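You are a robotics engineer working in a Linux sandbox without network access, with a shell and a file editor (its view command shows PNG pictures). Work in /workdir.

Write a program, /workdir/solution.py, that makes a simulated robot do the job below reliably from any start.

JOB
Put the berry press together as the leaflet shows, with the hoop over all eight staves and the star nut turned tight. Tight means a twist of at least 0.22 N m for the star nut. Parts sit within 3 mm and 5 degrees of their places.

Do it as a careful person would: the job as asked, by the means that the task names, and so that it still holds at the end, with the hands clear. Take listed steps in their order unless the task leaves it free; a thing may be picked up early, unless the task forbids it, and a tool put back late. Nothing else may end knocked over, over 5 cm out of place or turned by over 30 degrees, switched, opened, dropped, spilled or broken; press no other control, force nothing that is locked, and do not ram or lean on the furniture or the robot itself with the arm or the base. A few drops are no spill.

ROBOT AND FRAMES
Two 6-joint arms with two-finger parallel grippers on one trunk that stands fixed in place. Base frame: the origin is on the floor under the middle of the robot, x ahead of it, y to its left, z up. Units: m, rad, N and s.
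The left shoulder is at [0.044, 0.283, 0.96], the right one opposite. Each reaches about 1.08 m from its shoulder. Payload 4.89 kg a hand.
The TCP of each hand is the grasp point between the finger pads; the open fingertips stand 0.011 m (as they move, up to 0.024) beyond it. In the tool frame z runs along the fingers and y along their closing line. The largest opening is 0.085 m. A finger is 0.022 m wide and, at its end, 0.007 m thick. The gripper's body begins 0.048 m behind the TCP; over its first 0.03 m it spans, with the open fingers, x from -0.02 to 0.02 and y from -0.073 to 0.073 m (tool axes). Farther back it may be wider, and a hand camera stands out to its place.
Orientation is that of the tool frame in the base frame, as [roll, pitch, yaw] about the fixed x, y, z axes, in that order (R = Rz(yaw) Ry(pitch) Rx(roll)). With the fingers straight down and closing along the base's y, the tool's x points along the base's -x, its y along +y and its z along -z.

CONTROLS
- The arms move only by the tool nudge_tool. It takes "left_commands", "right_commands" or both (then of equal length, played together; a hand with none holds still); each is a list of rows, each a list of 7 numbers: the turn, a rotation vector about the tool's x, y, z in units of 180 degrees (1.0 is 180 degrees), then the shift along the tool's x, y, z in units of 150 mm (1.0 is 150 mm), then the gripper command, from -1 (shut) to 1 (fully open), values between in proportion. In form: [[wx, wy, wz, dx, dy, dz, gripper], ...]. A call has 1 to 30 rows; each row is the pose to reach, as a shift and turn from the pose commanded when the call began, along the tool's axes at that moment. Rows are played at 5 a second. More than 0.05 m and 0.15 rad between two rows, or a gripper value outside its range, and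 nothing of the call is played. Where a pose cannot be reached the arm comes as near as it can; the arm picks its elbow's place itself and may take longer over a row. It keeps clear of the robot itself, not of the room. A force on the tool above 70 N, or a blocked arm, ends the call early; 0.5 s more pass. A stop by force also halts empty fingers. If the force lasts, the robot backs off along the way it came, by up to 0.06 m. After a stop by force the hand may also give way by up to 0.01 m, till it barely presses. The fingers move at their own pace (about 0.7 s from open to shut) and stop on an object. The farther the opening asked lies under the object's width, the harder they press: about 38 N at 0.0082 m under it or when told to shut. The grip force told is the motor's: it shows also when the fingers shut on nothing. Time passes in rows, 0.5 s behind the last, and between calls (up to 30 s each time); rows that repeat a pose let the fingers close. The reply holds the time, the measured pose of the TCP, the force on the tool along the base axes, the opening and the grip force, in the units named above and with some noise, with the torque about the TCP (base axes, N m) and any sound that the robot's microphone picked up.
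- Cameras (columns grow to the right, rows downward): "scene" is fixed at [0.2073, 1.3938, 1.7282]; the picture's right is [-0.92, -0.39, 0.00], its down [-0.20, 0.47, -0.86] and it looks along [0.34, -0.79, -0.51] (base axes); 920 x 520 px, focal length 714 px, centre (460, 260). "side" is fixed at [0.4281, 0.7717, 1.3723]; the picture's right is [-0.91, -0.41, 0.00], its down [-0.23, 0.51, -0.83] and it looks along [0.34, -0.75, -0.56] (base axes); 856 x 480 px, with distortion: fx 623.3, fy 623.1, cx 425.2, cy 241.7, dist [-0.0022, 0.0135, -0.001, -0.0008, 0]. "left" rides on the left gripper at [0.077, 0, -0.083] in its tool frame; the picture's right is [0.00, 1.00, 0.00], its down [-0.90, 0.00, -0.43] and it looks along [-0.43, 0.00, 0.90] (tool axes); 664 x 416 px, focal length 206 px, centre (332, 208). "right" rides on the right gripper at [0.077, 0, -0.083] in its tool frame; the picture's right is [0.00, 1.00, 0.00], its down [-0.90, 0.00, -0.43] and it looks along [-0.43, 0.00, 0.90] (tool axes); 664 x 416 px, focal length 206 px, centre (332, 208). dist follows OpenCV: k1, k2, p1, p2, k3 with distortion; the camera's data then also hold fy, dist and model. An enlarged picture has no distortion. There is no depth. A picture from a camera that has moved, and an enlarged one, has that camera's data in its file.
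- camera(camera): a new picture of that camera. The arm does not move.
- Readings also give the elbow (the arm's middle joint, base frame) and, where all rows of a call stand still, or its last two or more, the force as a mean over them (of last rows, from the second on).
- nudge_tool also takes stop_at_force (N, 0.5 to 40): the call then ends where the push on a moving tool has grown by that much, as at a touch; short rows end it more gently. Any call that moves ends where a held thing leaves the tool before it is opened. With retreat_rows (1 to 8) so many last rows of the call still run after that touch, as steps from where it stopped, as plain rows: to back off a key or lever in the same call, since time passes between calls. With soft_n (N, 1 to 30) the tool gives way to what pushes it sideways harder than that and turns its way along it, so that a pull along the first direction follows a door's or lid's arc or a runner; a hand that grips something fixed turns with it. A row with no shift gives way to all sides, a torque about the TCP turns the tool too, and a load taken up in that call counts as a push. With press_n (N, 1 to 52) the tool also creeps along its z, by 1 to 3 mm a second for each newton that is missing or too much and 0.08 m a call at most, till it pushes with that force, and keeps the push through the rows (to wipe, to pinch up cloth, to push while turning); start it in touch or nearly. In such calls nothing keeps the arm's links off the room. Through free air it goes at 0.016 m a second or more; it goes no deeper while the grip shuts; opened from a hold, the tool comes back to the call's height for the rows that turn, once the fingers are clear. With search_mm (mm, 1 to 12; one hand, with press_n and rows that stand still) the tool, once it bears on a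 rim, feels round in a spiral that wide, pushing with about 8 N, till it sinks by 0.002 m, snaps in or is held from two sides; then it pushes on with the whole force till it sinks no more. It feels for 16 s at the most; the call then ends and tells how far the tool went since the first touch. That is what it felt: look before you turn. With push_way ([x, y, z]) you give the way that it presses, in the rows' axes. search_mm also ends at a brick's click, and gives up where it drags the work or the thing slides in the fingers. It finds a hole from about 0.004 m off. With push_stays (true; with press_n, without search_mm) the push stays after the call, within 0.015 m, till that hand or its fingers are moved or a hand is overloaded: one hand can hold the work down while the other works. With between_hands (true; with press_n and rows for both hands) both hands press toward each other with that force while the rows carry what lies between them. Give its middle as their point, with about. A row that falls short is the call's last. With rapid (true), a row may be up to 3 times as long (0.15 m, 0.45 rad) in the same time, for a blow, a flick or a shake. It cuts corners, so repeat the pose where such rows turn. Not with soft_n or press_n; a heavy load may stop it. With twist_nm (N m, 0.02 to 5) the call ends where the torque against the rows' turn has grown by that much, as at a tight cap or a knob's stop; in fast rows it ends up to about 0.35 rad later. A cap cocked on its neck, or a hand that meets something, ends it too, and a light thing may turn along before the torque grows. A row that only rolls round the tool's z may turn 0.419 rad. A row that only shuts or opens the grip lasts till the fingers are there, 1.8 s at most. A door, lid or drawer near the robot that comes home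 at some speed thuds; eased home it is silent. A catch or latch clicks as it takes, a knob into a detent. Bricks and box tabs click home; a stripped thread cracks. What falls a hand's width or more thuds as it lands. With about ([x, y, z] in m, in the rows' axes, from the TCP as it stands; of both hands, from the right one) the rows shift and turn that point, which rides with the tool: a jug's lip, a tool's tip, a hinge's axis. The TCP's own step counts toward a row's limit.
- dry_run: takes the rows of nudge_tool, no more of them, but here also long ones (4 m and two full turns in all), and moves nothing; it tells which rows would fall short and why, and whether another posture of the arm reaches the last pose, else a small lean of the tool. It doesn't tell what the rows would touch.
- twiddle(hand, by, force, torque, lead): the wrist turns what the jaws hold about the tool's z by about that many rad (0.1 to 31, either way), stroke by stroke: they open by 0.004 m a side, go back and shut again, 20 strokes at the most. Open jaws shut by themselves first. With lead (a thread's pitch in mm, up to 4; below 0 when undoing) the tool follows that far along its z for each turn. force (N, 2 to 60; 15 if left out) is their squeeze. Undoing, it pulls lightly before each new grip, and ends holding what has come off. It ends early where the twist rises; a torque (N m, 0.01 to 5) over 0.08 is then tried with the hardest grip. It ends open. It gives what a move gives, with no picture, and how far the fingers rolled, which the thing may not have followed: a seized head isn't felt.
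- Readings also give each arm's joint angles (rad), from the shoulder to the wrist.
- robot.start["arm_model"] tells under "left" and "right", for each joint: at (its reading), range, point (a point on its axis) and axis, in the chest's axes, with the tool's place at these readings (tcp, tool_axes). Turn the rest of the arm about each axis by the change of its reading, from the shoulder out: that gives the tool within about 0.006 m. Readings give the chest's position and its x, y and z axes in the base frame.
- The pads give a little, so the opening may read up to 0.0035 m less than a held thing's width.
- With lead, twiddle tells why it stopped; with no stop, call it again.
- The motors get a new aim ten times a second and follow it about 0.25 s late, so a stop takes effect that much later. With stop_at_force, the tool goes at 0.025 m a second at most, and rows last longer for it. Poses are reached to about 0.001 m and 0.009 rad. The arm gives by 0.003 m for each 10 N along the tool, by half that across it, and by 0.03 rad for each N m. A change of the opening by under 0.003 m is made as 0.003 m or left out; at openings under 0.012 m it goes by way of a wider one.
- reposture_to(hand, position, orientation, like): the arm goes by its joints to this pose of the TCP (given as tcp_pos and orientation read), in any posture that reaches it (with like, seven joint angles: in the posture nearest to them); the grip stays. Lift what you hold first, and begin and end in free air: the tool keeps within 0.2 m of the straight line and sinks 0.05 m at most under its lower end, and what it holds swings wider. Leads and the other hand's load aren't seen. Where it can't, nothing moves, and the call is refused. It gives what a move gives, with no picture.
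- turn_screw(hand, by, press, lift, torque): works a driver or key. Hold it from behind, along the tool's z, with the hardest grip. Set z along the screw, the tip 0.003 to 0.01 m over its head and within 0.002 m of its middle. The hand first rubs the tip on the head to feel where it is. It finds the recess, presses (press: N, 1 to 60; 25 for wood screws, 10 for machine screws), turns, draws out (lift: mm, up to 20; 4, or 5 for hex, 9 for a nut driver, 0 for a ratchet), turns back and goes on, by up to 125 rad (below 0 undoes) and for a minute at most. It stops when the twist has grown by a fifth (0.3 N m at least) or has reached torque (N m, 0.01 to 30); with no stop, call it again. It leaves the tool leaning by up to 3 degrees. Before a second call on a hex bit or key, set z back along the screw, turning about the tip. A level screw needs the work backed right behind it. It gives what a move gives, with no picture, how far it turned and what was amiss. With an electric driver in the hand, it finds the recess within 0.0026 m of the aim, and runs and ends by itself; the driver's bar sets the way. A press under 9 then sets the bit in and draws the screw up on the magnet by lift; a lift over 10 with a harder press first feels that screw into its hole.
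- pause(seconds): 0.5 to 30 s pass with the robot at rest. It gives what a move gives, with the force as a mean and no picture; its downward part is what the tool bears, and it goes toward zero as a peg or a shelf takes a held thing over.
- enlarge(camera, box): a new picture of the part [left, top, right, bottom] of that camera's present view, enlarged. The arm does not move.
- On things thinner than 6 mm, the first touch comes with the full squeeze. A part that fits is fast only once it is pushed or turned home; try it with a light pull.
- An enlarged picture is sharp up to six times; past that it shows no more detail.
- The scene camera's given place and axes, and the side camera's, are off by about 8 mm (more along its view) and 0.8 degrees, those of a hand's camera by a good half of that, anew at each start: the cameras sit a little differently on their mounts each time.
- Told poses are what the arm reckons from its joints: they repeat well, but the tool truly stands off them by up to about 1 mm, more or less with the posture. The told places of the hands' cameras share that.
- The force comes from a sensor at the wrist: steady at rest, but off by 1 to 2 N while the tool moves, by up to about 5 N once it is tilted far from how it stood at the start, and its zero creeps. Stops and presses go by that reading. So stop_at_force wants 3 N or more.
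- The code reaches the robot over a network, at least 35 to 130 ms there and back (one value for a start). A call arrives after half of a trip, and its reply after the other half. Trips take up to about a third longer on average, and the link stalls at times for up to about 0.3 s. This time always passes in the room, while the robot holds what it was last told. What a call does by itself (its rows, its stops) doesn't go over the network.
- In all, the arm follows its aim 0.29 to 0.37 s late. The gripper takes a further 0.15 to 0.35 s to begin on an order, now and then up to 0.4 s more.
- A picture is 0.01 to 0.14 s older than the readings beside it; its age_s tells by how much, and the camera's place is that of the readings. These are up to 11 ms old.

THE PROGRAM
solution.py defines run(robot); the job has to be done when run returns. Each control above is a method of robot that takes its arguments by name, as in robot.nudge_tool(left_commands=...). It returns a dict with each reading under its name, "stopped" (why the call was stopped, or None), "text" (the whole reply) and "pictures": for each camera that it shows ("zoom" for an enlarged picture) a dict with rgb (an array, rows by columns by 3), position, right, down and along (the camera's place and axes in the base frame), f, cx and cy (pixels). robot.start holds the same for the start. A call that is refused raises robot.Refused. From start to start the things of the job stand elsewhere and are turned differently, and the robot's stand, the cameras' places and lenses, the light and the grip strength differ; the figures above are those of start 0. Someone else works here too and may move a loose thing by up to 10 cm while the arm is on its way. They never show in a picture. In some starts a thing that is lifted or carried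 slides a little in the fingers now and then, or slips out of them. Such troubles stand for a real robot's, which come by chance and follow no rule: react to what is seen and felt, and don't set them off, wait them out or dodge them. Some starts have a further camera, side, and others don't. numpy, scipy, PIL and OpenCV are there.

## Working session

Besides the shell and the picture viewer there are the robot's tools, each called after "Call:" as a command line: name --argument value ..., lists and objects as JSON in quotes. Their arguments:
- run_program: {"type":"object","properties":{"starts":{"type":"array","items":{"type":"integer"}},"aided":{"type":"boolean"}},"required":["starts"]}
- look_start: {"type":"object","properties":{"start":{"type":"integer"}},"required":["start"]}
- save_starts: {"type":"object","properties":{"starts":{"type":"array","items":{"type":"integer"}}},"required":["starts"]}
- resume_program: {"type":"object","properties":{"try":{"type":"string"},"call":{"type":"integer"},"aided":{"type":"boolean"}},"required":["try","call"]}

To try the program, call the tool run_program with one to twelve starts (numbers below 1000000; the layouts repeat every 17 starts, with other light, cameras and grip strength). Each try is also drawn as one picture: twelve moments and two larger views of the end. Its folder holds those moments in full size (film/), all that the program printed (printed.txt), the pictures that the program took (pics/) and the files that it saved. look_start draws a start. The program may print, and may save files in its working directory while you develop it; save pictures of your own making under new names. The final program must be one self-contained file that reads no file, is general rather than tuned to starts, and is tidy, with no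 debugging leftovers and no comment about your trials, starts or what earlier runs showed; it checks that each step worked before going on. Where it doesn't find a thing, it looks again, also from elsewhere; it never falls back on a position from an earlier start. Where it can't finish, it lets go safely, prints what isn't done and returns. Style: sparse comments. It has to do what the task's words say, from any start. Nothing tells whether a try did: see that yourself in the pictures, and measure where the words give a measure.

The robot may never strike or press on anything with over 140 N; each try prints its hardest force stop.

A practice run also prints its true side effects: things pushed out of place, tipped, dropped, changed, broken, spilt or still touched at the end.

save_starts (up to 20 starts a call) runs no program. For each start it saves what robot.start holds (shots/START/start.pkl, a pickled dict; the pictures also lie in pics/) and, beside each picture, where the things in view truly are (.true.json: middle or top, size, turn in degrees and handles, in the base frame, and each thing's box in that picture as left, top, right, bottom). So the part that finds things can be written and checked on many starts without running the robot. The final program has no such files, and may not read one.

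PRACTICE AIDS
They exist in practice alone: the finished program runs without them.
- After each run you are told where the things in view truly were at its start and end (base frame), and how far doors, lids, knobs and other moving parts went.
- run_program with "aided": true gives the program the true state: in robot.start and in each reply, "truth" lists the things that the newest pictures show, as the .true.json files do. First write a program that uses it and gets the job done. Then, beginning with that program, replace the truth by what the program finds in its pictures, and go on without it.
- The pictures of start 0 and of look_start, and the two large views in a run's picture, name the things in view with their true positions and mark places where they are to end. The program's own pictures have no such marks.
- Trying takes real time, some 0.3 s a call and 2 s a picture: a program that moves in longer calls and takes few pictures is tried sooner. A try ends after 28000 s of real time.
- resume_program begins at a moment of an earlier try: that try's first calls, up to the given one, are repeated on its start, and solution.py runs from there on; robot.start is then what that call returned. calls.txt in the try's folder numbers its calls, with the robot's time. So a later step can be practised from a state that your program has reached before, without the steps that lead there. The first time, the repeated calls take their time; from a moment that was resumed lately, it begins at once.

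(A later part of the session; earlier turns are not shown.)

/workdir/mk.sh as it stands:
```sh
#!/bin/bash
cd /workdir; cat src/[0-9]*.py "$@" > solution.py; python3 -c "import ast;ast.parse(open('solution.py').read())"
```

```bash
cd /workdir && cat src/6_job.py
```

```text
# ------------------------------------------------------------------ handling

Plan = namedtuple('Plan', 'merit hand thing frame hold')
Grasp = namedtuple('Grasp', 'merit hand frame hold tool width opening')


class Bench(Cell):
    """Picking parts up, lowering them and putting them down."""

    def best_seat(self, hand, kind, hold, seat, rise):
        """The merit and the turn of the seat that suits this hold best."""
        seats = likes(seat, 2 if kind is STAVE else 36)
        merits = hand.merits([turned * hold for turned in seats], rise * UP, self.obstacles(), kind.width + 0.008)
        return merits.max(), seats[merits.argmax()]

    def plan(self, things, seat, rise):
        """The hand, upright part and hold that suit both the picking and the placing, or None."""
        kind = things[0].kind
        for extra in (0, 5, 10):
            plans = []
            for hand, hold in itertools.product(self.hands, kind.holds(kind.lean + extra * DEG)):
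                placing = self.best_seat(hand, kind, hold, seat, rise)[0]
                for thing in (thing for thing in things if placing > 0 and thing.frame.tilt < 10 * DEG):
                    frames = likes(thing.frame, kind.symmetry)
                    merits = hand.merits([frame * hold for frame in frames], 0.06 * UP, self.obstacles(thing),
                                         kind.width + kind.play)
                    plans += [Plan(picking + placing - 3 * abs(frame.p[1] - hand.base[1])
                                   - self.in_shade(thing, frame * hold), hand, thing, frame, hold)
                              for picking, frame in zip(merits, frames) if picking > 0]
            if plans:
                return max(plans, key=lambda plan: plan.merit)
        return None

    def in_shade(self, thing, tool):
        """Whether a stave stands between the camera and the thing."""
        between = 0.4 * thing.frame.p + 0.6 * (tool * CAMERA).p
        return any(norm((other.frame.p - between)[:2]) < 0.02 for other in self.loose(STAVE) if other is not thing)

    def pick(self, plan):
        hand, thing, kind = plan.hand, plan.thing, plan.thing.kind
        thing.frame = plan.frame
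        hand.opening = min(kind.width + kind.play, OPEN)
        if not self.go(hand, (thing.frame * plan.hold).moved(0.045 * UP)):
            raise Mishap(f'the way to the {kind.name} was blocked')
        view = self.screen(hand.look(thing.outline()), thing)
        if kind is STAVE:
            frame, quality = fit([view], kind.above_rack, thing.frame, [0.002, 0.0003, 0.0005, 0, 0, 0.005])
        else:
            frame, quality = fit([view], kind.edges, thing.frame, [0.002, 0.002, 0.0005, 0, 0, 0.01 * kind.lobes])
        if quality < 0.5:
            raise Mishap(f'the {kind.name} was no longer where it had been seen')
        thing.frame = frame
        self.take(hand, thing, frame * plan.hold, plan.hold, kind.width, UP)

    def take(self, hand, thing, tool, hold, width, way):
        """Come to the tool pose from this direction, grasp the part and lift it."""
        if not (hand.line(tool.moved(0.025 * way)) and hand.line(tool, 0.005, stop_at_force=8)):
            raise Mishap(f'the fingers met something on their way to the {thing.kind.name}')
        hand.grasp(thing, hold, width)
        self.lift(hand)

    def lift(self, hand):
        """Raise the held part straight up, and off the spindle if it is on it."""
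        low = hand.held.outline()[:, 2].min() - self.table
        threaded = norm(self.pan.frame.into(hand.held.frame.p)[:2]) < 0.03
        hand.shift(max(0.03, threaded * (SPINDLE_TOP + 0.012 - low)) * UP, 0.01)

    def measure_held(self, hand):
        """Measure how the part sits in the fingers; it may have slid down in them."""
        thing, kind = hand.held, hand.held.kind
        view = self.screen(hand.look(thing.outline()), thing)
        if kind is STAVE:
            doubt = [0.001, 0.001, 0.002, 0.01, 0.01, 0.003]
        else:
            doubt = [0.002, 0.001, 0.002, 0.01, 0.03, 0.02 * kind.lobes]
        guesses = [thing.frame.moved(-slide * MM * UP) for slide in (0, 2.5, -2.5, 5, 7.5, 10)]
        frame, quality = best_fit([view], kind.edges, guesses, doubt, (2, 1.2, 0.7, 0.5),
                                  pivot=hand.grip.inverse().p, strict=True)
        if quality > 0.45:
            thing.frame, hand.grip = frame, hand.tool.inverse() * frame
        return quality > 0.45

    def measure_pan(self, hand):
        view = self.screen(hand.look(self.pan.outline()), self.pan)
        frame, _ = fit([view], lambda eye: PAN.rim, self.pan.frame, [0.002, 0.002, 0.0005, 0, 0, 0], (4, 2, 1))
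        frame, quality = fit([view], PAN.edges, frame, [0.001] * 3 + [0, 0, 0.005], (1.2, 0.7, 0.5))
        if quality < 0.5:
            raise Mishap('the pan was no longer where it had been seen')
        self.shift_pan(frame)

    def lower(self, hand, mouth, level):
        """Lower the held part past the mouth to its level, never pressing so hard that it slides in the fingers."""
        def height():
            return hand.held.frame.p[2] - self.table

        unloaded, seated = hand.force[2], level + 0.003
        for goal, step in ((mouth + 0.003, 0.005), (max(mouth - 0.01, level + 0.002), 0.0015),
                           (level + 0.004, 0.005), (level - 0.003, 0.001)):
            more = float(np.clip(8 + unloaded - hand.force[2], 3, 7))
            if height() > goal + 0.002 and not hand.shift((goal - height()) * UP, step, stop_at_force=more):
                break
        if height() > max(seated, mouth - 0.008) and not (self.measure_held(hand) and height() < seated):
            raise Mishap(f'the {hand.held.kind.name} would not go down to its seat')

    # -------------------------------------------------------------- parts that lie awkwardly

    def any_grasps(self, thing, point, closing, width, play, count):
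        """Random grasps from above near one pinch of a part in any pose; the fingers may come a little askew."""
        kind, opening = thing.kind, min(width + play, OPEN)
        along, spread = np.cross(closing, self.dice.normal(0, 1, (2, count, 3)))
        along /= np.linalg.norm(along, axis=1)[:, None]
        R = np.stack(np.broadcast_arrays(np.cross(closing, along), closing, along), -1)
        askew = self.dice.normal(0, 1, (count, 4)) * self.dice.uniform(0, 1, (count, 1))
        middle, depth = point + 0.012 * spread, fingertip(width) - 0.01
        open_R = turn(12 * play * askew[:, :3]) @ R
        p, open_p = middle - depth * along, middle - depth * open_R[:, :, 2] + play / 4 * askew[:, 3:] * closing
        contact = kind.contains(np.einsum('nij,smj->smni', R, pads(width)) + p).sum(1).min(0)
        balls = gripper_balls(opening)
        good = np.flatnonzero((contact > 1) & (open_R[:, :, 2] @ thing.frame.R[2] < -0.4))
        gaps, _ = KDTree(kind.skin()[:, :3]).query(np.einsum('nij,mj->nmi', open_R[good], balls[:, :3])
                                                   + open_p[good, None])
        good = good[(gaps > balls[:, 3] + 0.001).all(1)]
        tools = [thing.frame * Frame(open_p[k], open_R[k]) for k in good]
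        for hand in self.hands if tools else ():
            merits = np.min([hand.merits(tools, [-0.045 * tool.R[:, 2] for tool in tools], self.blocks(thing), apart)
                             for apart in (width, opening)], 0)
            for k, tool, merit in itertools.compress(zip(good, tools, merits), merits > 0):
                frame = flipped(thing.frame, kind) if kind.reversible and R[k, 2, 2] > 0 else thing.frame
                hold = frame.inverse() * thing.frame * Frame(p[k], R[k])
                merit += min(contact[k], 12) / 4 - norm(askew[k]) - 3 * hold.R[2, 2]
                yield Grasp(merit, hand, frame, hold, tool, width, opening)

    def standing_room(self, hand, thing, hold, width):
        """The most upright pose on a free piece of the table in which a part so held can be let go."""
        spaces = np.array([(x, y, self.table, 0) for x, y in self.spaces]).reshape(-1, 1, 4)
        spaces = spaces[clearance(spaces, self.obstacles(thing)) > thing.kind.radius + 0.055, 0, :3]
        handy = np.array([thing.frame.p, self.pan.frame.p, hand.base + [0.55, 0, 0]])
        spaces = sorted(spaces, key=lambda p: cdist([p], handy).sum())[:48:6]
        axis = np.cross(hold.R[:, 2], -UP) + 1e-6 * hold.R[:, 1]
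        skin, spots = thing.kind.skin()[:, :3], [spot for space in spaces for spot in likes(Frame(space), 12)]
        for tilt in np.arange(0, 181, 10) * DEG if spots else ():
            R = turn(tilt * axis / norm(axis))
            rest = Frame(-np.r_[R[:2, 2] * thing.kind.height / 2, (skin @ R[2]).min()], R)
            poses = [spot * rest for spot in spots]
            merits = hand.merits([pose * hold for pose in poses], 0.04 * UP, self.blocks(thing), width + 0.008)
            if merits.max() > 0:
                far = np.array([norm(pose.p - thing.frame.p) for pose in poses])
                return poses[np.argmax((merits > 0) * (10 + merits + self.ease(thing, spots) - 4 * far))]
        return None

    def ease(self, thing, spots):
        """How well the hands could pick the part up from each spot; the spots come in rounds of 12 headings."""
        kind = thing.kind
        tools = [spot * kind.holds(kind.lean)[0] for spot in spots]
        merits = np.reshape([hand.merits(tools, 0.06 * UP, self.obstacles(thing), kind.width + kind.play)
                             for hand in self.hands], (2, -1, 12))
        alike = [np.roll(merits, k, 2) for k in range(12) if k * kind.symmetry % 12 == 0]
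        return np.max(alike, 0).sum(0).ravel()

    def put_down(self, hand):
        """Set the held part on a free piece of the table, or else on whatever is below it."""
        thing = hand.held
        pose = self.standing_room(hand, thing, hand.grip.inverse(), hand.span)
        if pose and self.go(hand, pose.moved(0.03 * UP) * hand.grip.inverse()):
            self.measure_held(hand)
            hand.line(pose.moved(0.015 * UP) * hand.grip.inverse(), 0.01)
        height = thing.frame.out(thing.kind.skin()[:, :3])[:, 2].min() - self.table
        hand.shift(-(height + 0.004) * UP, 0.002, stop_at_force=4)
        hand.release()
        hand.shift(-0.05 * hand.aim.R[:, 2])

    def stand_up(self, thing, play):
        """Take the part in whatever way there is, and put it on a free piece of the table."""
        ways, ranked = thing.kind.pinches(), []
        grasps = [grasp for way in ways for grasp in self.any_grasps(thing, *way, play, 120000 // len(ways))]
        for grasp in sorted(grasps, key=lambda grasp: -grasp.merit)[:30]:
            pose = self.standing_room(grasp.hand, thing, grasp.hold, grasp.width)
            if pose:
                ranked.append(grasp._replace(merit=grasp.merit - pose.tilt / (3 * DEG)))
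        for _, hand, frame, hold, tool, width, opening in sorted(ranked, key=lambda grasp: -grasp.merit)[:5]:
            hand.opening = opening
            if self.go(hand, tool.moved(-0.045 * tool.R[:, 2])):
                thing.frame = frame
                self.take(hand, thing, tool, hold, width, -tool.R[:, 2])
                self.put_down(hand)
                return True
        return False

    def ways_out(self, thing):
        """Level shifts that take the part past what is near it to more room, the best first."""
        balls, blocks = thing.kind.balls, self.obstacles(thing)
        balls = np.c_[thing.frame.out(balls[:, :3]), balls[:, 3]][:, None]
        table = cv2.convexHull(np.float32(self.spaces))
        length, ways = np.arctan2(*thing.frame.R[1::-1, 2]), []
        for angle in length + np.arange(0, 360, 15) * DEG:
            shifts = np.arange(0, 0.141, 0.01)[:, None] * heading(angle)
            gaps = np.array([clearance(balls + np.r_[shift, 0], blocks) for shift in shifts])
            rubbing = (0.002 - gaps).clip(0).mean(1)
            inside = np.array([cv2.pointPolygonTest(table, (balls.mean(0)[0, :2] + shift[:2]).tolist(), True)
                               for shift in shifts])
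            passable = np.minimum.accumulate((rubbing < rubbing[0] + 0.0002) & (inside > min(inside[0], 0) - 0.01))
            room = gaps.clip(0, 0.04).mean(1) - 0.04 * np.linalg.norm(shifts, axis=1)
            gain = passable * (room - room[0])
            ways.append((gain.max(), shifts[gain.argmax()]))
        return [shift for gain, shift in sorted(ways, key=lambda way: -way[0]) if gain > 0.002]

    def push_out(self, thing, count=1500):
        """Push a part that cannot be pinched into the open, with the shut fingers."""
        skin, middle = thing.kind.skin(), thing.frame.out(thing.kind.height / 2 * UP)
        points, normals = thing.frame.out(skin[:, :3]), skin[:, 3:] @ thing.frame.R.T
        for shift, hand in itertools.product(self.ways_out(thing), self.nearest_first(middle)):
            way = shift / norm(shift)
            tips = self.dice.choice(points[normals @ way < -0.5 * np.linalg.norm(normals, axis=1)], count)
            tips -= self.dice.uniform(0.01, 0.025, (count, 1)) * way + self.dice.uniform(0, 0.004, (count, 1)) * UP
            axes = tool_axes(self.dice.uniform(0, 2 * np.pi, count), *self.dice.uniform(-0.6, 0.6, (2, count)))
            tools = [Frame(tip - fingertip(0) * R[:, 2], R) for tip, R in zip(tips, axes)]
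            merits = np.minimum(hand.merits(tools, 0.04 * UP, self.blocks(), 0),
                                hand.merits(tools, shift, self.blocks(thing), 0))
            tool = tools[np.argmax((merits > 0) * (9 + merits - 100 * abs((tips - middle) @ np.cross(UP, way))))]
            hand.opening = 0
            if merits.max() > 0 and self.go(hand, tool.moved(0.04 * UP)):
                hand.line(tool, 0.005, stop_at_force=5)
                hand.shift(shift, 0.005, stop_at_force=6)
                hand.shift(0.05 * UP)
                return True
        return False

    def clear_hands(self):
        """Put down what is held; draw empty hands back from the work."""
        for hand in self.hands:
            if hand.held:
                self.lift(hand)
                self.put_down(hand)
            elif self.pan and hand.tool.p[2] < self.table + SPINDLE_TOP + 0.05:
                hand.release()
                hand.shift(0.06 * UP, stop_at_force=15)


# ------------------------------------------------------------------ the job

PITCH, TIGHT, THREAD = 0.00175, 0.36, 0.010
SOCKET_ORDER = (7, 0, 1, 6, 2, 5, 3, 4)


def is_tight(twists):
    return sum(twist > TIGHT for twist in twists) >= 2


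class Job(Bench):

    def __init__(self, robot):
        super().__init__(robot)
        self.part = None

    def stack_height(self):
        return PAN_FLOOR + sum(t.kind.height for t in self.things if t.seated and t.kind not in (STAVE, HOOP, NUT))

    def seat(self, kind):
        """The next seat for this kind, in the pan's frame, and the height of the way in."""
        if kind is STAVE:
            socket = SOCKET_ORDER[len(self.seated(STAVE))]
            return upright([0, 0, 0], socket * np.pi / 4) * Frame([SOCKET_RADIUS, 0, PAN_FLOOR]), SOCKET_TOP
        if kind is HOOP:
            return Frame((PAN_FLOOR + STAVE.height - 0.017) * UP), PAN_FLOOR + STAVE.height
        return Frame((self.stack_height() + THREAD * (kind is NUT)) * UP), SPINDLE_TOP

    def sits(self, thing, frame, seat):
        """Whether this pose is the part's seat; the nut may be anywhere along its thread."""
        miss = (self.pan.frame * seat).inverse() * frame
        if thing.kind is NUT:
            miss.p[2] -= np.clip(miss.p[2], -THREAD, 0.002)
        turned = thing.kind is STAVE and abs(wrap(miss.yaw, np.pi)) > 4 * DEG
        return norm(miss.p) < 0.0025 and miss.tilt < 4 * DEG and not turned

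    def look_for(self, kind, seat):
        """Search for the part in work, wherever and however it lies."""
        near = (self.part or self.pan).frame.p
        if self.part in self.things:
            self.things.remove(self.part)
        self.part = self.search(kind, near, self.pan.frame * seat)
        self.part.seated = self.sits(self.part, self.part.frame, seat)

    def choose(self, kind, seat):
        """The loose parts of this kind whose places are known well enough to fetch them."""
        if self.part is None:
            things = self.loose(STAVE) if kind is STAVE else [self.locate(kind)]
            if all(things):
                return things
        self.look_for(kind, seat)
        return [self.part]

    def set_part(self, kind):
        """Fetch one part and lower it into its socket, over the staves or down the spindle."""
        seat, mouth = self.seat(kind)
        rise = (SOCKET_TOP if kind is STAVE else SPINDLE_TOP) + 0.013 - seat.p[2]
        for _ in range(6):
            things = self.choose(kind, seat)
            self.part = things[0]
            if self.part.seated:
                return
            plan = self.plan(things, self.pan.frame * seat, rise)
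            if plan or not (any(self.stand_up(self.part, play) for play in (0.012, 0.03)) or self.push_out(self.part)):
                break
        # A part that cannot be had now may be free once the others of its kind are gone.
        plan = plan or self.plan(self.loose(kind), self.pan.frame * seat, rise)
        if plan is None:
            raise Trouble(f'no hand can bring the {kind.name} to its place')
        self.part = plan.thing
        self.pick(plan)
        self.insert(plan, seat, mouth, rise)

    def insert(self, plan, seat, mouth, rise):
        def above_seat(height):
            return (self.pan.frame * seat).moved(height * UP) * hand.grip.inverse()

        hand, thing, kind = plan.hand, plan.thing, plan.thing.kind
        aside = 0.01 * (self.pan.frame * seat).R[:, 0] * (kind is STAVE)
        seat = self.pan.frame.inverse() * self.best_seat(hand, kind, plan.hold, self.pan.frame * seat, rise)[1]
        if not any(self.go(hand, above_seat(rise).moved(offset)) for offset in (aside, 0 * UP)):
            raise Mishap('there was no way to the pan')
        if not self.measure_held(hand):
            raise Mishap(f'the {kind.name} has shifted in the fingers')
        self.measure_pan(hand)
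        hand.line(above_seat(rise - 0.01), 0.005)
        self.lower(hand, mouth, seat.p[2])
        hand.release()
        hand.shift(rise * UP)
        if not self.confirm(hand, thing, seat):
            raise Mishap(f'the {kind.name} does not sit in its place')

    def confirm(self, hand, thing, seat):
        thing.frame = self.pan.frame * seat
        view = self.screen(hand.look(thing.outline()), thing)
        model = STAVE.above_rack if thing.kind is STAVE else thing.kind.edges
        guesses = [thing.frame.moved(proud * MM * UP) for proud in (0, 4, 7, 10, 14)]
        frame, quality = best_fit([view], model, guesses, [0.0005, 0.0005, 0.001] + [0.005] * 3, (1.5, 1, 0.7, 0.5))
        thing.seated = quality > 0.55 and self.sits(thing, frame, seat)
        return thing.seated

    # -------------------------------------------------------------- the star nut

    def plan_strokes(self, nut, hold):
        """The hand, the heading at which its strokes begin, and how far they turn."""
        seats = likes(upright(self.pan.frame.out(self.stack_height() * UP), nut.frame.yaw), 36)
        merits = np.array([hand.merits([seat * hold for seat in seats], 0.035 * UP, self.obstacles(nut),
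                                       NUT.width + 0.012) for hand in self.hands])
        for steps, least in ((18, 3.5), (12, 2.5), (6, 0), (3, 0)):
            # The pads meet flats at every third of these headings.
            worst = np.min([np.roll(merits, k, 1) for k in range(steps + 1)], 0)[:, ::3]
            if worst.max() > least:
                hand, start = np.unravel_index(worst.argmax(), worst.shape)
                return self.hands[hand], seats[3 * start].yaw, steps * 10 * DEG
        raise Trouble('there is no room to turn the star nut')

    def swing(self, hand, angle, lead=0.0, step=0.12, **options):
        """Turn the hand about the spindle."""
        count = int(abs(angle) / step) + 1
        angles = angle * np.minimum(np.arange(1, count + 2) / count, 1)
        return hand.send([hand.aim.turned(a * UP, self.pan.frame.p).moved(lead * a / 2 / np.pi * UP) for a in angles],
                         **options)

    def nut_gap(self, hand, nut):
        """Measure how far the nut stands above the collar."""
        nut.frame = upright([*self.pan.frame.p[:2], nut.frame.p[2]], nut.frame.yaw)
        guesses = [frame.moved(rise * MM * UP) for rise in (0, 2, -2) for frame in likes(nut.frame, 18)[:3]]
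        frame, quality = best_fit([hand.look(nut.outline())], NUT.edges, guesses, [0.0005, 0.0005, 0.002, 0, 0, 0.1],
                                  (3, 2, 1.2, 0.7, 0.5))
        if quality < 0.45:
            raise Mishap('the star nut was not seen on the spindle')
        nut.frame = frame
        return frame.p[2] - self.table - self.stack_height()

    def screw_down(self):
        """Turn the nut, stroke by stroke, till it sits on the collar and takes the full twist."""
        if self.part:
            self.set_part(NUT)
        nut, (hold,) = self.seated(NUT)[0], NUT.holds(NUT.lean)
        self.part = nut
        hand, start, span = self.plan_strokes(nut, hold)

        def tool(turned):
            return upright([*self.pan.frame.p[:2], nut.frame.p[2]], start - turned) * hold

        hand.opening = NUT.width + 0.012
        if not self.go(hand, tool(span).moved(0.035 * UP)):
            raise Mishap('the way to the star nut was blocked')
        self.measure_pan(hand)
        gap, twists, free = self.nut_gap(hand, nut), [], True
        for _ in range(int(9 * 2 * np.pi / span)):
            if not hand.line(tool(span), 0.01, stop_at_force=8):
                raise Mishap('the fingers met something beside the star nut')
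            free &= gap > 0.002
            idle, steps = [hand.torque[2]], 1 if free else round(span / (30 * DEG))
            for _ in range(steps):
                self.swing(hand, span / steps, step=0.14)
                idle.append(hand.torque[2])
            hand.line(tool(0))
            hand.shut_on(nut, NUT.width)
            if gap > THREAD - 0.001:
                hand.shift(-0.001 * UP)
            if free:
                free = self.swing(hand, -span, PITCH, twist_nm=0.45)
            else:
                self.tighten(hand, idle[::-1], span, twists)
            nut.frame = hand.tool * hold.inverse()
            hand.release()
            gap = self.nut_gap(hand, nut)
            if is_tight(twists):
                if gap > 0.0025:
                    raise Trouble('the star nut is tight but not down on the collar')
                hand.shift(0.05 * UP)
                return
        raise Trouble('the star nut did not become tight')

    def tighten(self, hand, idle, span, twists):
        """One stroke that feels the twist. idle: what the sensor reads along it with open jaws."""
        turned = 0.0
        while turned < span - 0.001 and not is_tight(twists):
            angle = min(span - turned, (2.5 if max(twists[-3:], default=0) > 0.12 else 10) * DEG)
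            self.swing(hand, -angle, PITCH)
            turned += angle
            twists.append(hand.torque[2] - np.interp(turned, np.linspace(0, span, len(idle)), idle))

    # -------------------------------------------------------------- the order of work

    def steps(self):
        kinds = [DRAIN, *[STAVE] * 8, HOOP, PLATE, BLOCK, BLOCK, COLLAR, NUT]
        return [('finding the parts', self.survey),
                *((f'fitting the {kind.name}', partial(self.set_part, kind)) for kind in kinds),
                ('tightening the star nut', self.screw_down)]

    def attempt(self, step):
        """Do a step; after a mishap free the hands, see how things stand and begin it again."""
        self.part = None
        for again in range(6):
            try:
                if again:
                    self.clear_hands()
                    if step != self.survey:
                        self.check_pan()
                return step()
            except Mishap as mishap:
                print(f'{mishap}; trying again')
        raise Trouble('it went wrong too often')

    def leave(self):
        """Let go of everything and draw both hands back."""
        for move in (self.clear_hands, self.clear_hands, *(partial(self.park, hand) for hand in self.hands)):
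            try:
                move()
            except Trouble as trouble:
                print(trouble)


def run(robot):
    job = Job(robot)
    steps = job.steps()
    try:
        while steps:
            job.attempt(steps[0][1])
            steps.pop(0)
        print('The press is put together and the star nut is tight.')
    except Trouble as trouble:
        print(f'Stopped: {trouble}. Not done: {", ".join(dict.fromkeys(name for name, _ in steps))}.')
    job.leave()
```

```bash
cd /workdir && cat tr.sh; ls runs | tail -8; cat dev/dropper.py; for r in runs/033*; do echo == $r; cat $r/printed.txt | cut -c1-150 | head -40; done 2>/dev/null | head -120
```

```text
#!/bin/bash
# ./tr.sh RUN PATTERN : compact trace
grep -E "$2" /workdir/runs/$1/trace.txt | sed -E 's/stopped in row ([0-9]+) \((left|right) hand\): /STOP\1 /; s/the force on the tool changed by as much as was asked/force/; s/; the commanded pose now lies on the row.s line, as far along as the tool got//; s/; the commanded pose is now the measured one/ =meas/; s/the (left|right) tool went since the first touch/went/; s/stop_at_force/saf/; s/, /,/g; s/ +/ /g' | cut -c1-${3:-260}
031_start8
032_start10
033_start11
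033_start14
033_start15
033_start16
033_start2
033_start9
# dev: forced drops at a random moment of the carry
DROP = dict(at=None)
_send2 = Hand.send
def _dropping_send(self, frames, **o):
    if self.held is None or DROP['at'] is None or 'search_mm' in o or sys._getframe(1).f_code.co_name == 'jaws': return _send2(self, frames, **o)
    if DROP['at'] >= len(frames):
        DROP['at'] -= len(frames); return _send2(self, frames, **o)
    k, DROP['at'] = DROP['at'], None
    frames = frames[:k + 3]
    rows = [[*(rotvec(self.aim.R.T @ f.R) / np.pi).tolist(), *(self.aim.into(f.p) / 0.15).tolist(), -1 if i < k else min(1, 2 * (self.width + 0.012) / OPEN - 1)] for i, f in enumerate(frames)]
    self.read(self.robot.nudge_tool(**{self.name + '_commands': rows + rows[-1:] * 3})); self.aim = self.tool
    trace('DROP', self.held.kind.name, 'from', f3((frames[k] * self.grip).p), 'width', f3(self.width))
    self.jaws(0)
    return False
Hand.send = _dropping_send
def before(c, n):
    if 'rng' not in DROP: DROP['rng'] = np.random.default_rng(int(c.hands[0].tool.p[0] * 1e4 + c.hands[1].tool.p[2] * 1e7) + SEED)
    rng = DROP['rng']
    DROP['at'] = int(rng.integers(3, 24) if 2 <= n <= 9 else rng.integers(4, 30)) if 1 <= n <= 15 and rng.random() < (P_STAVE if 2 <= n <= 9 else P_DISC) else None
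== runs/033_start11
the left arm stopped on its way; trying again
the oak stave slipped out of the fingers; trying again
the oak stave slipped out of the fingers; trying again
the oak stave slipped out of the fingers; trying again
the hoop slipped out of the fingers; trying again
the pressing plate slipped out of the fingers; trying again
the oak block slipped out of the fingers; trying again
the thrust collar slipped out of the fingers; trying again
the star nut slipped out of the fingers; trying again
done
== runs/033_start14
the drain plate slipped out of the fingers; trying again
the oak stave slipped out of the fingers; trying again
the oak stave was no longer where it had been seen; trying again
the oak stave would not go down to its seat; trying again
the oak stave slipped out of the fingers; trying again
the oak stave slipped out of the fingers; trying again
done
== runs/033_start15
the drain plate slipped out of the fingers; trying again
the left arm stopped on its way; trying again
the oak stave slipped out of the fingers; trying again
the oak stave slipped out of the fingers; trying again
done
== runs/033_start16
the oak stave slipped out of the fingers; trying again
the oak stave slipped out of the fingers; trying again
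the oak stave slipped out of the fingers; trying again
the oak stave would not go down to its seat; trying again
the hoop slipped out of the fingers; trying again
the pressing plate was no longer where it had been seen; trying again
the pressing plate slipped out of the fingers; trying again
done
== runs/033_start2
the drain plate slipped out of the fingers; trying again
the oak stave would not go down to its seat; trying again
the left arm stopped on its way; trying again
the hoop slipped out of the fingers; trying again
the pressing plate slipped out of the fingers; trying again
the oak block slipped out of the fingers; trying again
the oak block slipped out of the fingers; trying again
done
== runs/033_start9
the drain plate slipped out of the fingers; trying again
the oak stave would not go down to its seat; trying again
the hoop slipped out of the fingers; trying again
the hoop slipped out of the fingers; trying again
the press pan was not found; trying again
the pressing plate slipped out of the fingers; trying again
the oak block slipped out of the fingers; trying again
the oak block slipped out of the fingers; trying again
the oak block slipped out of the fingers; trying again
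the thrust collar slipped out of the fingers; trying again
the star nut slipped out of the fingers; trying again
the star nut slipped out of the fingers; trying again
done
```

```bash
cd /workdir && cat dev/wrap.py | head -70; cat dev/t_full.py; for s in 2 9; do echo == $s; grep -n -i "would not\|DROP\|STEP" runs/033_start$s/trace.txt | cut -c1-140 | head -14; done
```

```text
# ======== development wrapper (not part of the final program)
import pickle, sys, time, traceback
LOG = []
_look = Hand.look
def _logged_look(self, around=None):
    r = self.robot
    class Tap:
        Refused = r.Refused
        def __getattr__(s, name):
            def call(**kw):
                out = getattr(r, name)(**kw); s.out = out; return out
            return call
    tap = Tap(); self.robot = tap
    try: view = _look(self, around)
    finally: self.robot = r
    pic = next(iter(tap.out['pictures'].values()))
    view.n = len(LOG)
    LOG.append(dict(jpg=cv2.imencode('.png', pic['rgb'])[1].tobytes(), f=pic['f'], cx=pic['cx'], cy=pic['cy'], hand=self.name,
                    tool=(self.tool.p, self.tool.R), width=self.width, mount=(self.mount.p, self.mount.R), teal=self.teal,
                    caller=sys._getframe(1).f_code.co_name, truth=tap.out.get('truth'), time=self.reply.get('time'), fits=[]))
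    return view
Hand.look = _logged_look
_fit = fit
def fit(views, model, frame, *a, **k):
    out, q = _fit(views, model, frame, *a, **k)
    for v in views:
        if hasattr(v, 'n'):
            e = model(out.into(v.camera.p)); pts = out.out(e[:, :3])
            LOG[v.n]['fits'].append(dict(first=(frame.p, frame.R), out=(out.p, out.R), q=q, uv=v.pixels(pts[v.shows(pts)]).astype(np.float32), caller=sys._getframe(1).f_code.co_name, args=(a, k)))
    return out, q
def f3(v, k=1e3): return np.round(np.asarray(v) * k, 1).tolist()
def dump(): pickle.dump(LOG, open('log.pkl', 'wb'))
def state_of(obj):
    if isinstance(obj, Frame): return ('F', obj.p, obj.R)
    return obj
KINDS = {k.name: k for k in (PAN, STAVE, *DISCS)}
CALLS = [0]
class Counted:
    def __init__(s, r): s.r = r; s.start = r.start; s.Refused = r.Refused
    def __getattr__(s, name):
        def call(**kw):
            out = getattr(s.r, name)(**kw); CALLS[0] += 1
            if 'left_tcp_pos' in out: s.last = out
            if out.get('truth'): s.truth = out['truth']
            return out
        return call
def pack(f): return None if f is None else (f.p.tolist(), f.R.tolist())
def unpack(f): return None if f is None else Frame(*f)
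def save_state(c, tag):
    st = dict(calls=CALLS[0], things=[(t.kind.name, pack(t.frame), float(t.score), t.seated) for t in c.things],
              fixtures=[[float(x) for x in b] for b in c.fixtures], floor=float(c.floor), spaces=[(round(float(x),3),round(float(y),3)) for x,y in c.spaces],
              hands=[dict(base=h.base.tolist(), focal=h.focal, centre=h.centre.tolist(), size=h.size.tolist(), mount=pack(h.mount), teal=list(h.teal),
                          span=float(h.span), aim=pack(h.aim), opening=float(h.opening), grip=pack(h.grip), held=c.things.index(h.held) if h.held else None) for h in c.hands], part=c.things.index(c.part) if c.part in c.things else None)
    open(f'state_{tag}.txt', 'w').write(repr(st))
def restore(robot, st):
    c = Job.__new__(Job); CALLS[0] = st['calls']
    c.things = []; c.dice = np.random.default_rng(0)
    for name, f, score, seated in st['things']:
        t = Thing(KINDS[name], unpack(f), score); t.seated = seated; c.things.append(t)
    c.floor, c.spaces, c.part = st.get('floor'), st.get('spaces'), None if st.get('part') is None else c.things[st['part']]
    c.pan = c.things[0]; c.fixtures = [Block(*b) for b in st['fixtures']]; c.hands = []
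    reply = robot.start if 'left_tcp_pos' in robot.start else robot.pause(seconds=0.5)
    for name, d in zip(('left', 'right'), st['hands']):
        h = Hand.__new__(Hand); h.robot, h.name, h.side = robot, name, 1 if name == 'left' else -1
        h.base, h.focal, h.centre, h.size = np.array(d['base']), d['focal'], np.array(d['centre']), np.array(d['size'])
        h.mount, h.teal, h.aim, h.opening, h.grip = unpack(d['mount']), d['teal'], unpack(d['aim']), d['opening'], unpack(d['grip'])
        h.held = None if d['held'] is None else c.things[d['held']]
        h.span = d.get('span', 0); h.dice = np.random.default_rng(0); h.read(reply); c.hands.append(h)
def run(robot):
    c = begin(robot)
    try:
        for n, (name, step) in enumerate(c.steps()):
            if 'STATE' in globals() and n <= sum(t.seated for t in c.things): continue
            trace('STEP', n, name)
            if 'before' in globals(): before(c, n)
            c.attempt(step); save_state(c, n)
        print('done')
    except Exception:
        traceback.print_exc(file=sys.stdout, limit=-2)
        save_state(c, 'fail')
    try: c.leave()
    finally: dump()
== 2
1:STEP 0 finding the parts
2:1 r park/_dropping_send t 3.0 n 11 at [419.4, -559.2, 1120.2] err [-0.5, 0.9, 0.1] [-0.28, -0.17, -0.1] F [0.0, 0.4, -0.2] T [-0.04, 0.03,
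3:2 l find_pan/_dropping_send t 5.1 n 7 at [510.1, 339.0, 1140.0] err [0.2, -0.9, -0.1] [0.19, -0.05, 0.27] F [-0.1, -0.2, 0.2] T [0.04, -0.
4:4 l vantage/_dropping_send t 8.7 n 12 at [802.8, 64.6, 1102.6] err [-0.9, -0.1, -0.1] [-0.06, 0.13, -0.31] F [-0.3, 0.8, 0.5] T [-0.13, -0
7:7 l vantage/_dropping_send t 11.2 n 6 at [684.5, 167.4, 1111.9] err [-0.1, 0.6, -0.3] [0.09, -0.02, -0.14] F [0.3, 0.5, -0.1] T [-0.04, 0.
8:9 l vantage/_dropping_send t 15.8 n 17 at [868.6, 30.3, 931.1] err [-0.4, -0.5, 0.2] [-0.43, 0.17, 0.09] F [0.7, -1.3, 1.4] T [0.29, 0.1, 
9:11 l vantage/_dropping_send t 19.9 n 16 at [890.6, 103.8, 960.6] err [-0.2, -0.3, 0.1] [-0.07, -0.21, 0.07] F [0.4, 0.0, 0.7] T [-0.01, 0.
10:13 l vantage/_dropping_send t 23.0 n 11 at [831.3, 11.4, 910.6] err [0.0, -0.5, 0.2] [-0.06, 0.02, -0.01] F [0.7, 0.6, 0.4] T [-0.03, 0.1
11:15 l vantage/_dropping_send t 25.7 n 9 at [851.0, -103.2, 988.3] err [-0.0, -0.6, -0.6] [0.17, 0.15, -0.13] F [-0.1, 0.6, 0.6] T [-0.06, 
12:17 l vantage/_dropping_send t 29.7 n 15 at [849.6, -26.9, 930.8] err [0.4, -0.6, -0.1] [-0.0, 0.04, 0.15] F [0.7, 0.9, -0.3] T [-0.1, 0.0
15:19 l park/_dropping_send t 35.2 n 22 at [419.2, 559.7, 1119.9] err [-0.7, -0.2, -0.2] [-0.05, 0.0, -0.15] F [0.3, 0.8, -0.4] T [-0.12, 0.
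16:20 r vantage/_dropping_send t 38.6 n 13 at [681.5, -166.7, 1118.6] err [0.2, 0.2, -0.0] [-0.08, 0.21, 0.25] F [-0.4, 0.2, -0.6] T [-0.02,
17:22 r vantage/_dropping_send t 41.7 n 11 at [846.4, 25.6, 937.3] err [0.5, -0.7, -0.1] [0.02, 0.11, -0.09] F [0.0, -0.7, -0.6] T [0.02, 0.
18:24 r vantage/_dropping_send t 45.7 n 15 at [847.4, 102.3, 995.3] err [-0.4, -0.3, -0.1] [0.18, 0.07, 0.18] F [-0.1, 0.0, -0.4] T [0.03, -
== 9
1:STEP 0 finding the parts
2:1 r park/_dropping_send t 2.7 n 10 at [419.7, -559.3, 1120.3] err [-0.2, 0.6, 0.1] [0.13, 0.01, -0.12] F [0.3, 0.2, 0.4] T [0.0, 0.05, -0.
3:2 l find_pan/_dropping_send t 4.7 n 7 at [510.1, 339.9, 1140.0] err [0.2, -0.2, -0.2] [0.15, -0.16, 0.15] F [0.6, -0.4, -0.6] T [0.06, 0.0
4:4 l vantage/_dropping_send t 7.6 n 10 at [561.9, -6.2, 1082.2] err [-0.4, -0.4, -0.5] [-0.08, 0.04, -0.02] F [0.6, -0.1, 0.6] T [0.01, 0.1
7:7 l vantage/_dropping_send t 10.1 n 7 at [380.3, 139.8, 1115.4] err [-0.2, 0.0, 0.3] [0.1, 0.08, -0.16] F [0.7, -0.4, -0.4] T [0.07, 0.1, 
8:9 l vantage/_dropping_send t 14.5 n 17 at [570.6, -17.6, 933.9] err [0.3, -0.2, 0.1] [-0.04, -0.07, 0.2] F [1.1, -0.7, 0.6] T [0.11, 0.14,
9:11 l vantage/_dropping_send t 18.6 n 17 at [598.0, 47.2, 960.4] err [0.7, 0.2, -0.4] [0.19, -0.09, -0.05] F [0.3, -0.5, 0.4] T [0.06, 0.06
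10:13 l vantage/_dropping_send t 21.8 n 12 at [529.0, -27.8, 913.4] err [-0.4, -0.2, 0.1] [-0.19, -0.02, -0.03] F [0.7, 0.0, -1.0] T [-0.02,
11:15 l vantage/_dropping_send t 25.1 n 13 at [592.3, -181.6, 961.2] err [0.2, 0.1, 0.4] [0.05, 0.1, -0.26] F [0.5, 0.0, 0.8] T [0.0, 0.09, 
12:17 l vantage/_dropping_send t 29.6 n 19 at [538.2, -68.8, 933.9] err [-0.4, -0.1, 0.1] [0.15, 0.09, -0.1] F [-0.2, 0.6, -0.6] T [-0.03, -
15:19 l park/_dropping_send t 35.1 n 23 at [418.8, 560.5, 1119.2] err [-1.1, 0.4, -1.0] [-0.21, -0.07, 0.1] F [0.2, -0.2, -0.2] T [0.01, 0.0
16:20 r vantage/_dropping_send t 38.7 n 14 at [384.5, -190.7, 1117.6] err [0.3, 0.3, -0.8] [-0.23, 0.29, -0.09] F [1.3, -0.5, 0.6] T [0.08, 
17:22 r vantage/_dropping_send t 41.2 n 9 at [542.6, -27.3, 936.6] err [0.0, 0.3, -0.5] [0.03, -0.08, -0.08] F [0.3, -1.2, -0.4] T [0.1, 0.0
18:24 r vantage/_dropping_send t 45.8 n 19 at [595.1, 78.7, 964.2] err [-0.5, -0.1, 0.1] [-0.13, 0.25, 0.06] F [-0.1, 0.0, 0.5] T [0.01, -0.
```

```bash
cd /workdir && for s in 2 9 14 16; do echo == $s; grep -n "^STEP\|^DROP\|lower/\|lift/\|put_down/" runs/033_start$s/trace.txt | awk '/STEP/{printf "\n%s: ", $0; next} /DROP/{printf "[DROP] "; next} {split($3,a,"/"); printf "%s%s ", substr(a[1],1,3), (/stopped/?"*":"")}' | cut -c1-170 | sed -n 3,12p; done
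```

```text
== 2
36:STEP 1 fitting the drain plate: lif [DROP] 
65:STEP 2 fitting the oak stave: lif [DROP] lif put put put* put lif low low low 
117:STEP 3 fitting the oak stave: lif low low low 
136:STEP 4 fitting the oak stave: lif [DROP] lif put put put* put lif low low low 
185:STEP 5 fitting the oak stave: lif low low low 
203:STEP 6 fitting the oak stave: lif low low low 
221:STEP 7 fitting the oak stave: lif [DROP] low low low* 
240:STEP 8 fitting the oak stave: lif low low low 
259:STEP 9 fitting the oak stave: lif low low low 
277:STEP 10 fitting the hoop: lif [DROP] lif low low low low 
== 9
36:STEP 1 fitting the drain plate: lif low low low low* 
81:STEP 2 fitting the oak stave: lif low low low 
100:STEP 3 fitting the oak stave: lif low low low 
119:STEP 4 fitting the oak stave: lif [DROP] lif put put put* put lif low low low 
172:STEP 5 fitting the oak stave: lif low low low 
190:STEP 6 fitting the oak stave: lif low low low* 
208:STEP 7 fitting the oak stave: lif low low low 
226:STEP 8 fitting the oak stave: lif low low low 
245:STEP 9 fitting the oak stave: lif low low low* 
263:STEP 10 fitting the hoop: lif [DROP] 
== 14
36:STEP 1 fitting the drain plate: lif [DROP] 
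65:STEP 2 fitting the oak stave: lif [DROP] lif put put put put* put lif low low low* 
156:STEP 3 fitting the oak stave: lif low low low 
191:STEP 4 fitting the oak stave: lif low* lif put put put* put lif low low low 
243:STEP 5 fitting the oak stave: lif lif put put put put* put lif low low low 
304:STEP 6 fitting the oak stave: lif [DROP] lif put put put put* put lif put put put put* put lif put put put put* put lif low low low 
411:STEP 7 fitting the oak stave: lif low low low 
430:STEP 8 fitting the oak stave: lif low low low 
449:STEP 9 fitting the oak stave: lif low low low 
467:STEP 10 fitting the hoop: lif low low low low 
== 16
36:STEP 1 fitting the drain plate: lif low low low low 
57:STEP 2 fitting the oak stave: lif low low low 
76:STEP 3 fitting the oak stave: lif [DROP] lif put put put put* put lif put put put* put lif low low low 
159:STEP 4 fitting the oak stave: lif [DROP] lif put put put* put lif low low low 
221:STEP 5 fitting the oak stave: lif low low low 
240:STEP 6 fitting the oak stave: lif [DROP] lif put put put* put lif low low low 
303:STEP 7 fitting the oak stave: lif [DROP] lif put put put* put lif low low low 
357:STEP 8 fitting the oak stave: lif low low low 
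376:STEP 9 fitting the oak stave: lif low low low 
394:STEP 10 fitting the hoop: lif [DROP] lif low low low low 
```

```bash
cd /workdir && sed -n 191,206p runs/033_start14/trace.txt | sed -E 's/_dropping_send//; s/, /,/g' | cut -c1-260
```

```text
STEP 4 fitting the oak stave
235 l pick/ t 502.6 n 10 at [854.9,296.5,882.9] err [-0.5,0.4,-0.8] [-0.2,-0.13,-0.18] F [1.1,0.4,0.4] T [-0.09,0.08,-0.07] w 21.6    
   fit pick [91] q 0.92 at [855.3,289.2,744.9] moved [0.1,0.0,0.2] [0.0,0.0,-0.05]
237 l take/ t 503.9 n 2 at [855.1,296.6,863.1] err [-0.2,0.5,-0.7] [-0.2,-0.13,-0.13] F [1.2,0.3,-0.3] T [-0.12,0.09,-0.07] w 21.6    
238 l take/ t 505.9 n 7 at [854.7,296.3,837.6] err [-0.6,0.2,-1.2] [-0.2,-0.13,-0.13] F [1.0,0.1,0.3] T [-0.07,0.06,-0.05] w 21.6 {'stop_at_force': 8}   
239 l jaws/ t 508.2 n 5 at [854.7,296.4,837.5] err [-0.0,0.1,-0.1] [-0.0,0.0,0.0] F [1.3,0.4,0.4] T [-0.1,0.1,-0.06] w 8.0    
240 l lift/ t 509.9 n 5 at [854.6,296.4,867.9] err [-0.1,0.1,0.3] [-0.0,-0.0,0.0] F [0.8,0.1,-0.7] T [-0.13,0.05,-0.08] w 8.0    
241 l insert/ t 513.7 n 14 at [859.4,100.3,903.8] err [1.6,-0.7,-0.2] [-0.08,-0.19,0.11] F [0.6,0.4,-0.9] T [-0.14,0.0,-0.05] w 8.0    
   fit measure_held [92] q 1.00 at [864.7,95.0,811.2] moved [0.1,0.3,0.0] [-0.05,0.02,0.0]
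   fit measure_pan [93] q 0.95 at [816.4,49.3,740.2] moved [0.4,-0.3,-0.1] [0.0,0.0,0.0]
   fit measure_pan [93] q 0.89 at [816.4,49.2,740.2] moved [0.0,-0.1,-0.0] [0.0,0.0,0.05]
244 l insert/ t 515.5 n 4 at [851.3,95.0,894.1] err [0.3,1.0,0.3] [0.15,0.37,-0.03] F [0.6,0.4,-0.6] T [-0.1,0.01,-0.04] w 8.0    
245 l lower/ t 517.4 n 10 at [850.6,95.1,890.8] err [-0.4,1.1,10.2] [0.15,0.37,-0.03] F [0.4,0.0,0.8] T [-0.05,0.02,-0.01] w 8.0 {'stop_at_force': 7.0} stopped in row 7 (left hand): the force on the tool changed by as much as was asked; the commanded pose now 
   fit measure_held [94] q 0.97 at [853.9,91.2,798.1] moved [0.0,-1.6,-0.1] [-0.75,-0.02,-0.0]
247 l lift/ t 519.2 n 5 at [850.3,95.1,920.8] err [-0.3,-0.0,-0.0] [-0.0,-0.0,0.0] F [0.1,0.0,-1.1] T [-0.07,-0.08,0.01] w 8.0    
248 l put_down/ t 522.6 n 12 at [690.5,-47.0,861.8] err [0.2,0.0,-1.0] [-0.0,-0.16,0.16] F [0.2,0.2,-1.1] T [-0.07,-0.06,-0.02] w 8.0    
```

```bash
cd /workdir && sed -n 263,330p runs/033_start9/trace.txt | grep -E "DROP|fit |STEP" | sed -E 's/_dropping_send//; s/, /,/g' | cut -c1-130 | head -40; cat res.sh dev/t_a.py
```

```text
STEP 10 fitting the hoop
   fit locate [81] q 0.67 at [509.0,-251.8,739.4] moved [0.2,0.3,-0.7] [0.0,0.0,0.0]
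   fit pick [82] q 0.94 at [509.8,-251.6,738.9] moved [0.8,0.1,-0.5] [0.0,0.0,0.0]
   fit measure [83,84,85] q 0.68 at [566.0,-50.3,738.9] moved [1.5,-0.1,-1.2] [0.0,0.0,0.0]
   fit measure [83,84,85] q 0.64 at [566.2,-50.2,738.4] moved [0.2,0.1,-0.5] [0.0,0.0,-0.17]
   fit pick [92] q 0.91 at [512.0,-252.1,738.8] moved [0.5,-0.3,-0.1] [0.0,0.0,0.0]
   fit measure_held [93] q 0.94 at [565.4,-50.6,949.8] moved [-0.8,-0.4,0.8] [-0.93,0.39,0.0]
   fit measure_pan [94] q 1.00 at [565.9,-50.4,739.3] moved [-0.2,-0.2,0.9] [0.0,0.0,0.0]
   fit measure_pan [94] q 0.89 at [566.0,-50.4,739.6] moved [0.0,0.0,0.3] [0.0,0.0,0.14]
DROP hoop from [566.0,-50.4,940.6] width 31.6
   fit measure [95,96,97] q 0.53 at [565.8,-50.2,739.0] moved [-0.2,0.1,-0.6] [0.0,0.0,0.0]
   fit measure [95,96,97] q 0.54 at [565.9,-50.2,738.6] moved [0.2,0.0,-0.4] [0.0,0.0,-0.25]
   fit measure [100] q 1.00 at [652.3,301.1,525.2] moved [4.8,0.8,5.2] [0.0,0.0,0.0]
   fit measure [100] q 0.20 at [652.2,301.1,525.2] moved [0.0,-0.0,0.1] [0.0,0.0,0.09]
   fit measure [104,105,106] q 0.85 at [565.9,-50.3,739.4] moved [-0.1,0.1,-0.1] [0.0,0.0,0.0]
   fit measure [104,105,106] q 0.79 at [565.9,-50.2,739.1] moved [0.0,0.1,-0.3] [0.0,0.0,-0.05]
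STEP 11 fitting the pressing plate
#!/bin/bash
# ./res.sh RUN TAG test.py : build a solution that resumes from that saved state
cd /workdir; (echo; echo -n "STATE = "; cat runs/$1/state_$2.txt; echo) > /tmp/state.py
./mk.sh dev/wrap.py /tmp/state.py $3; grep -o "'calls': [0-9]*" /tmp/state.py
def run(robot):
    c = begin(robot)
    for h in c.hands: h.aim, h.opening = h.tool, h.width
    part, first = c.part, [True]
    def step():
        if first[0]: c.part, first[0] = part, False
        c.set_part(part.kind)
    try: c.attempt(step); print('ok')
    except Exception: traceback.print_exc(file=sys.stdout, limit=-2); save_state(c, 'fail')
    dump()
```

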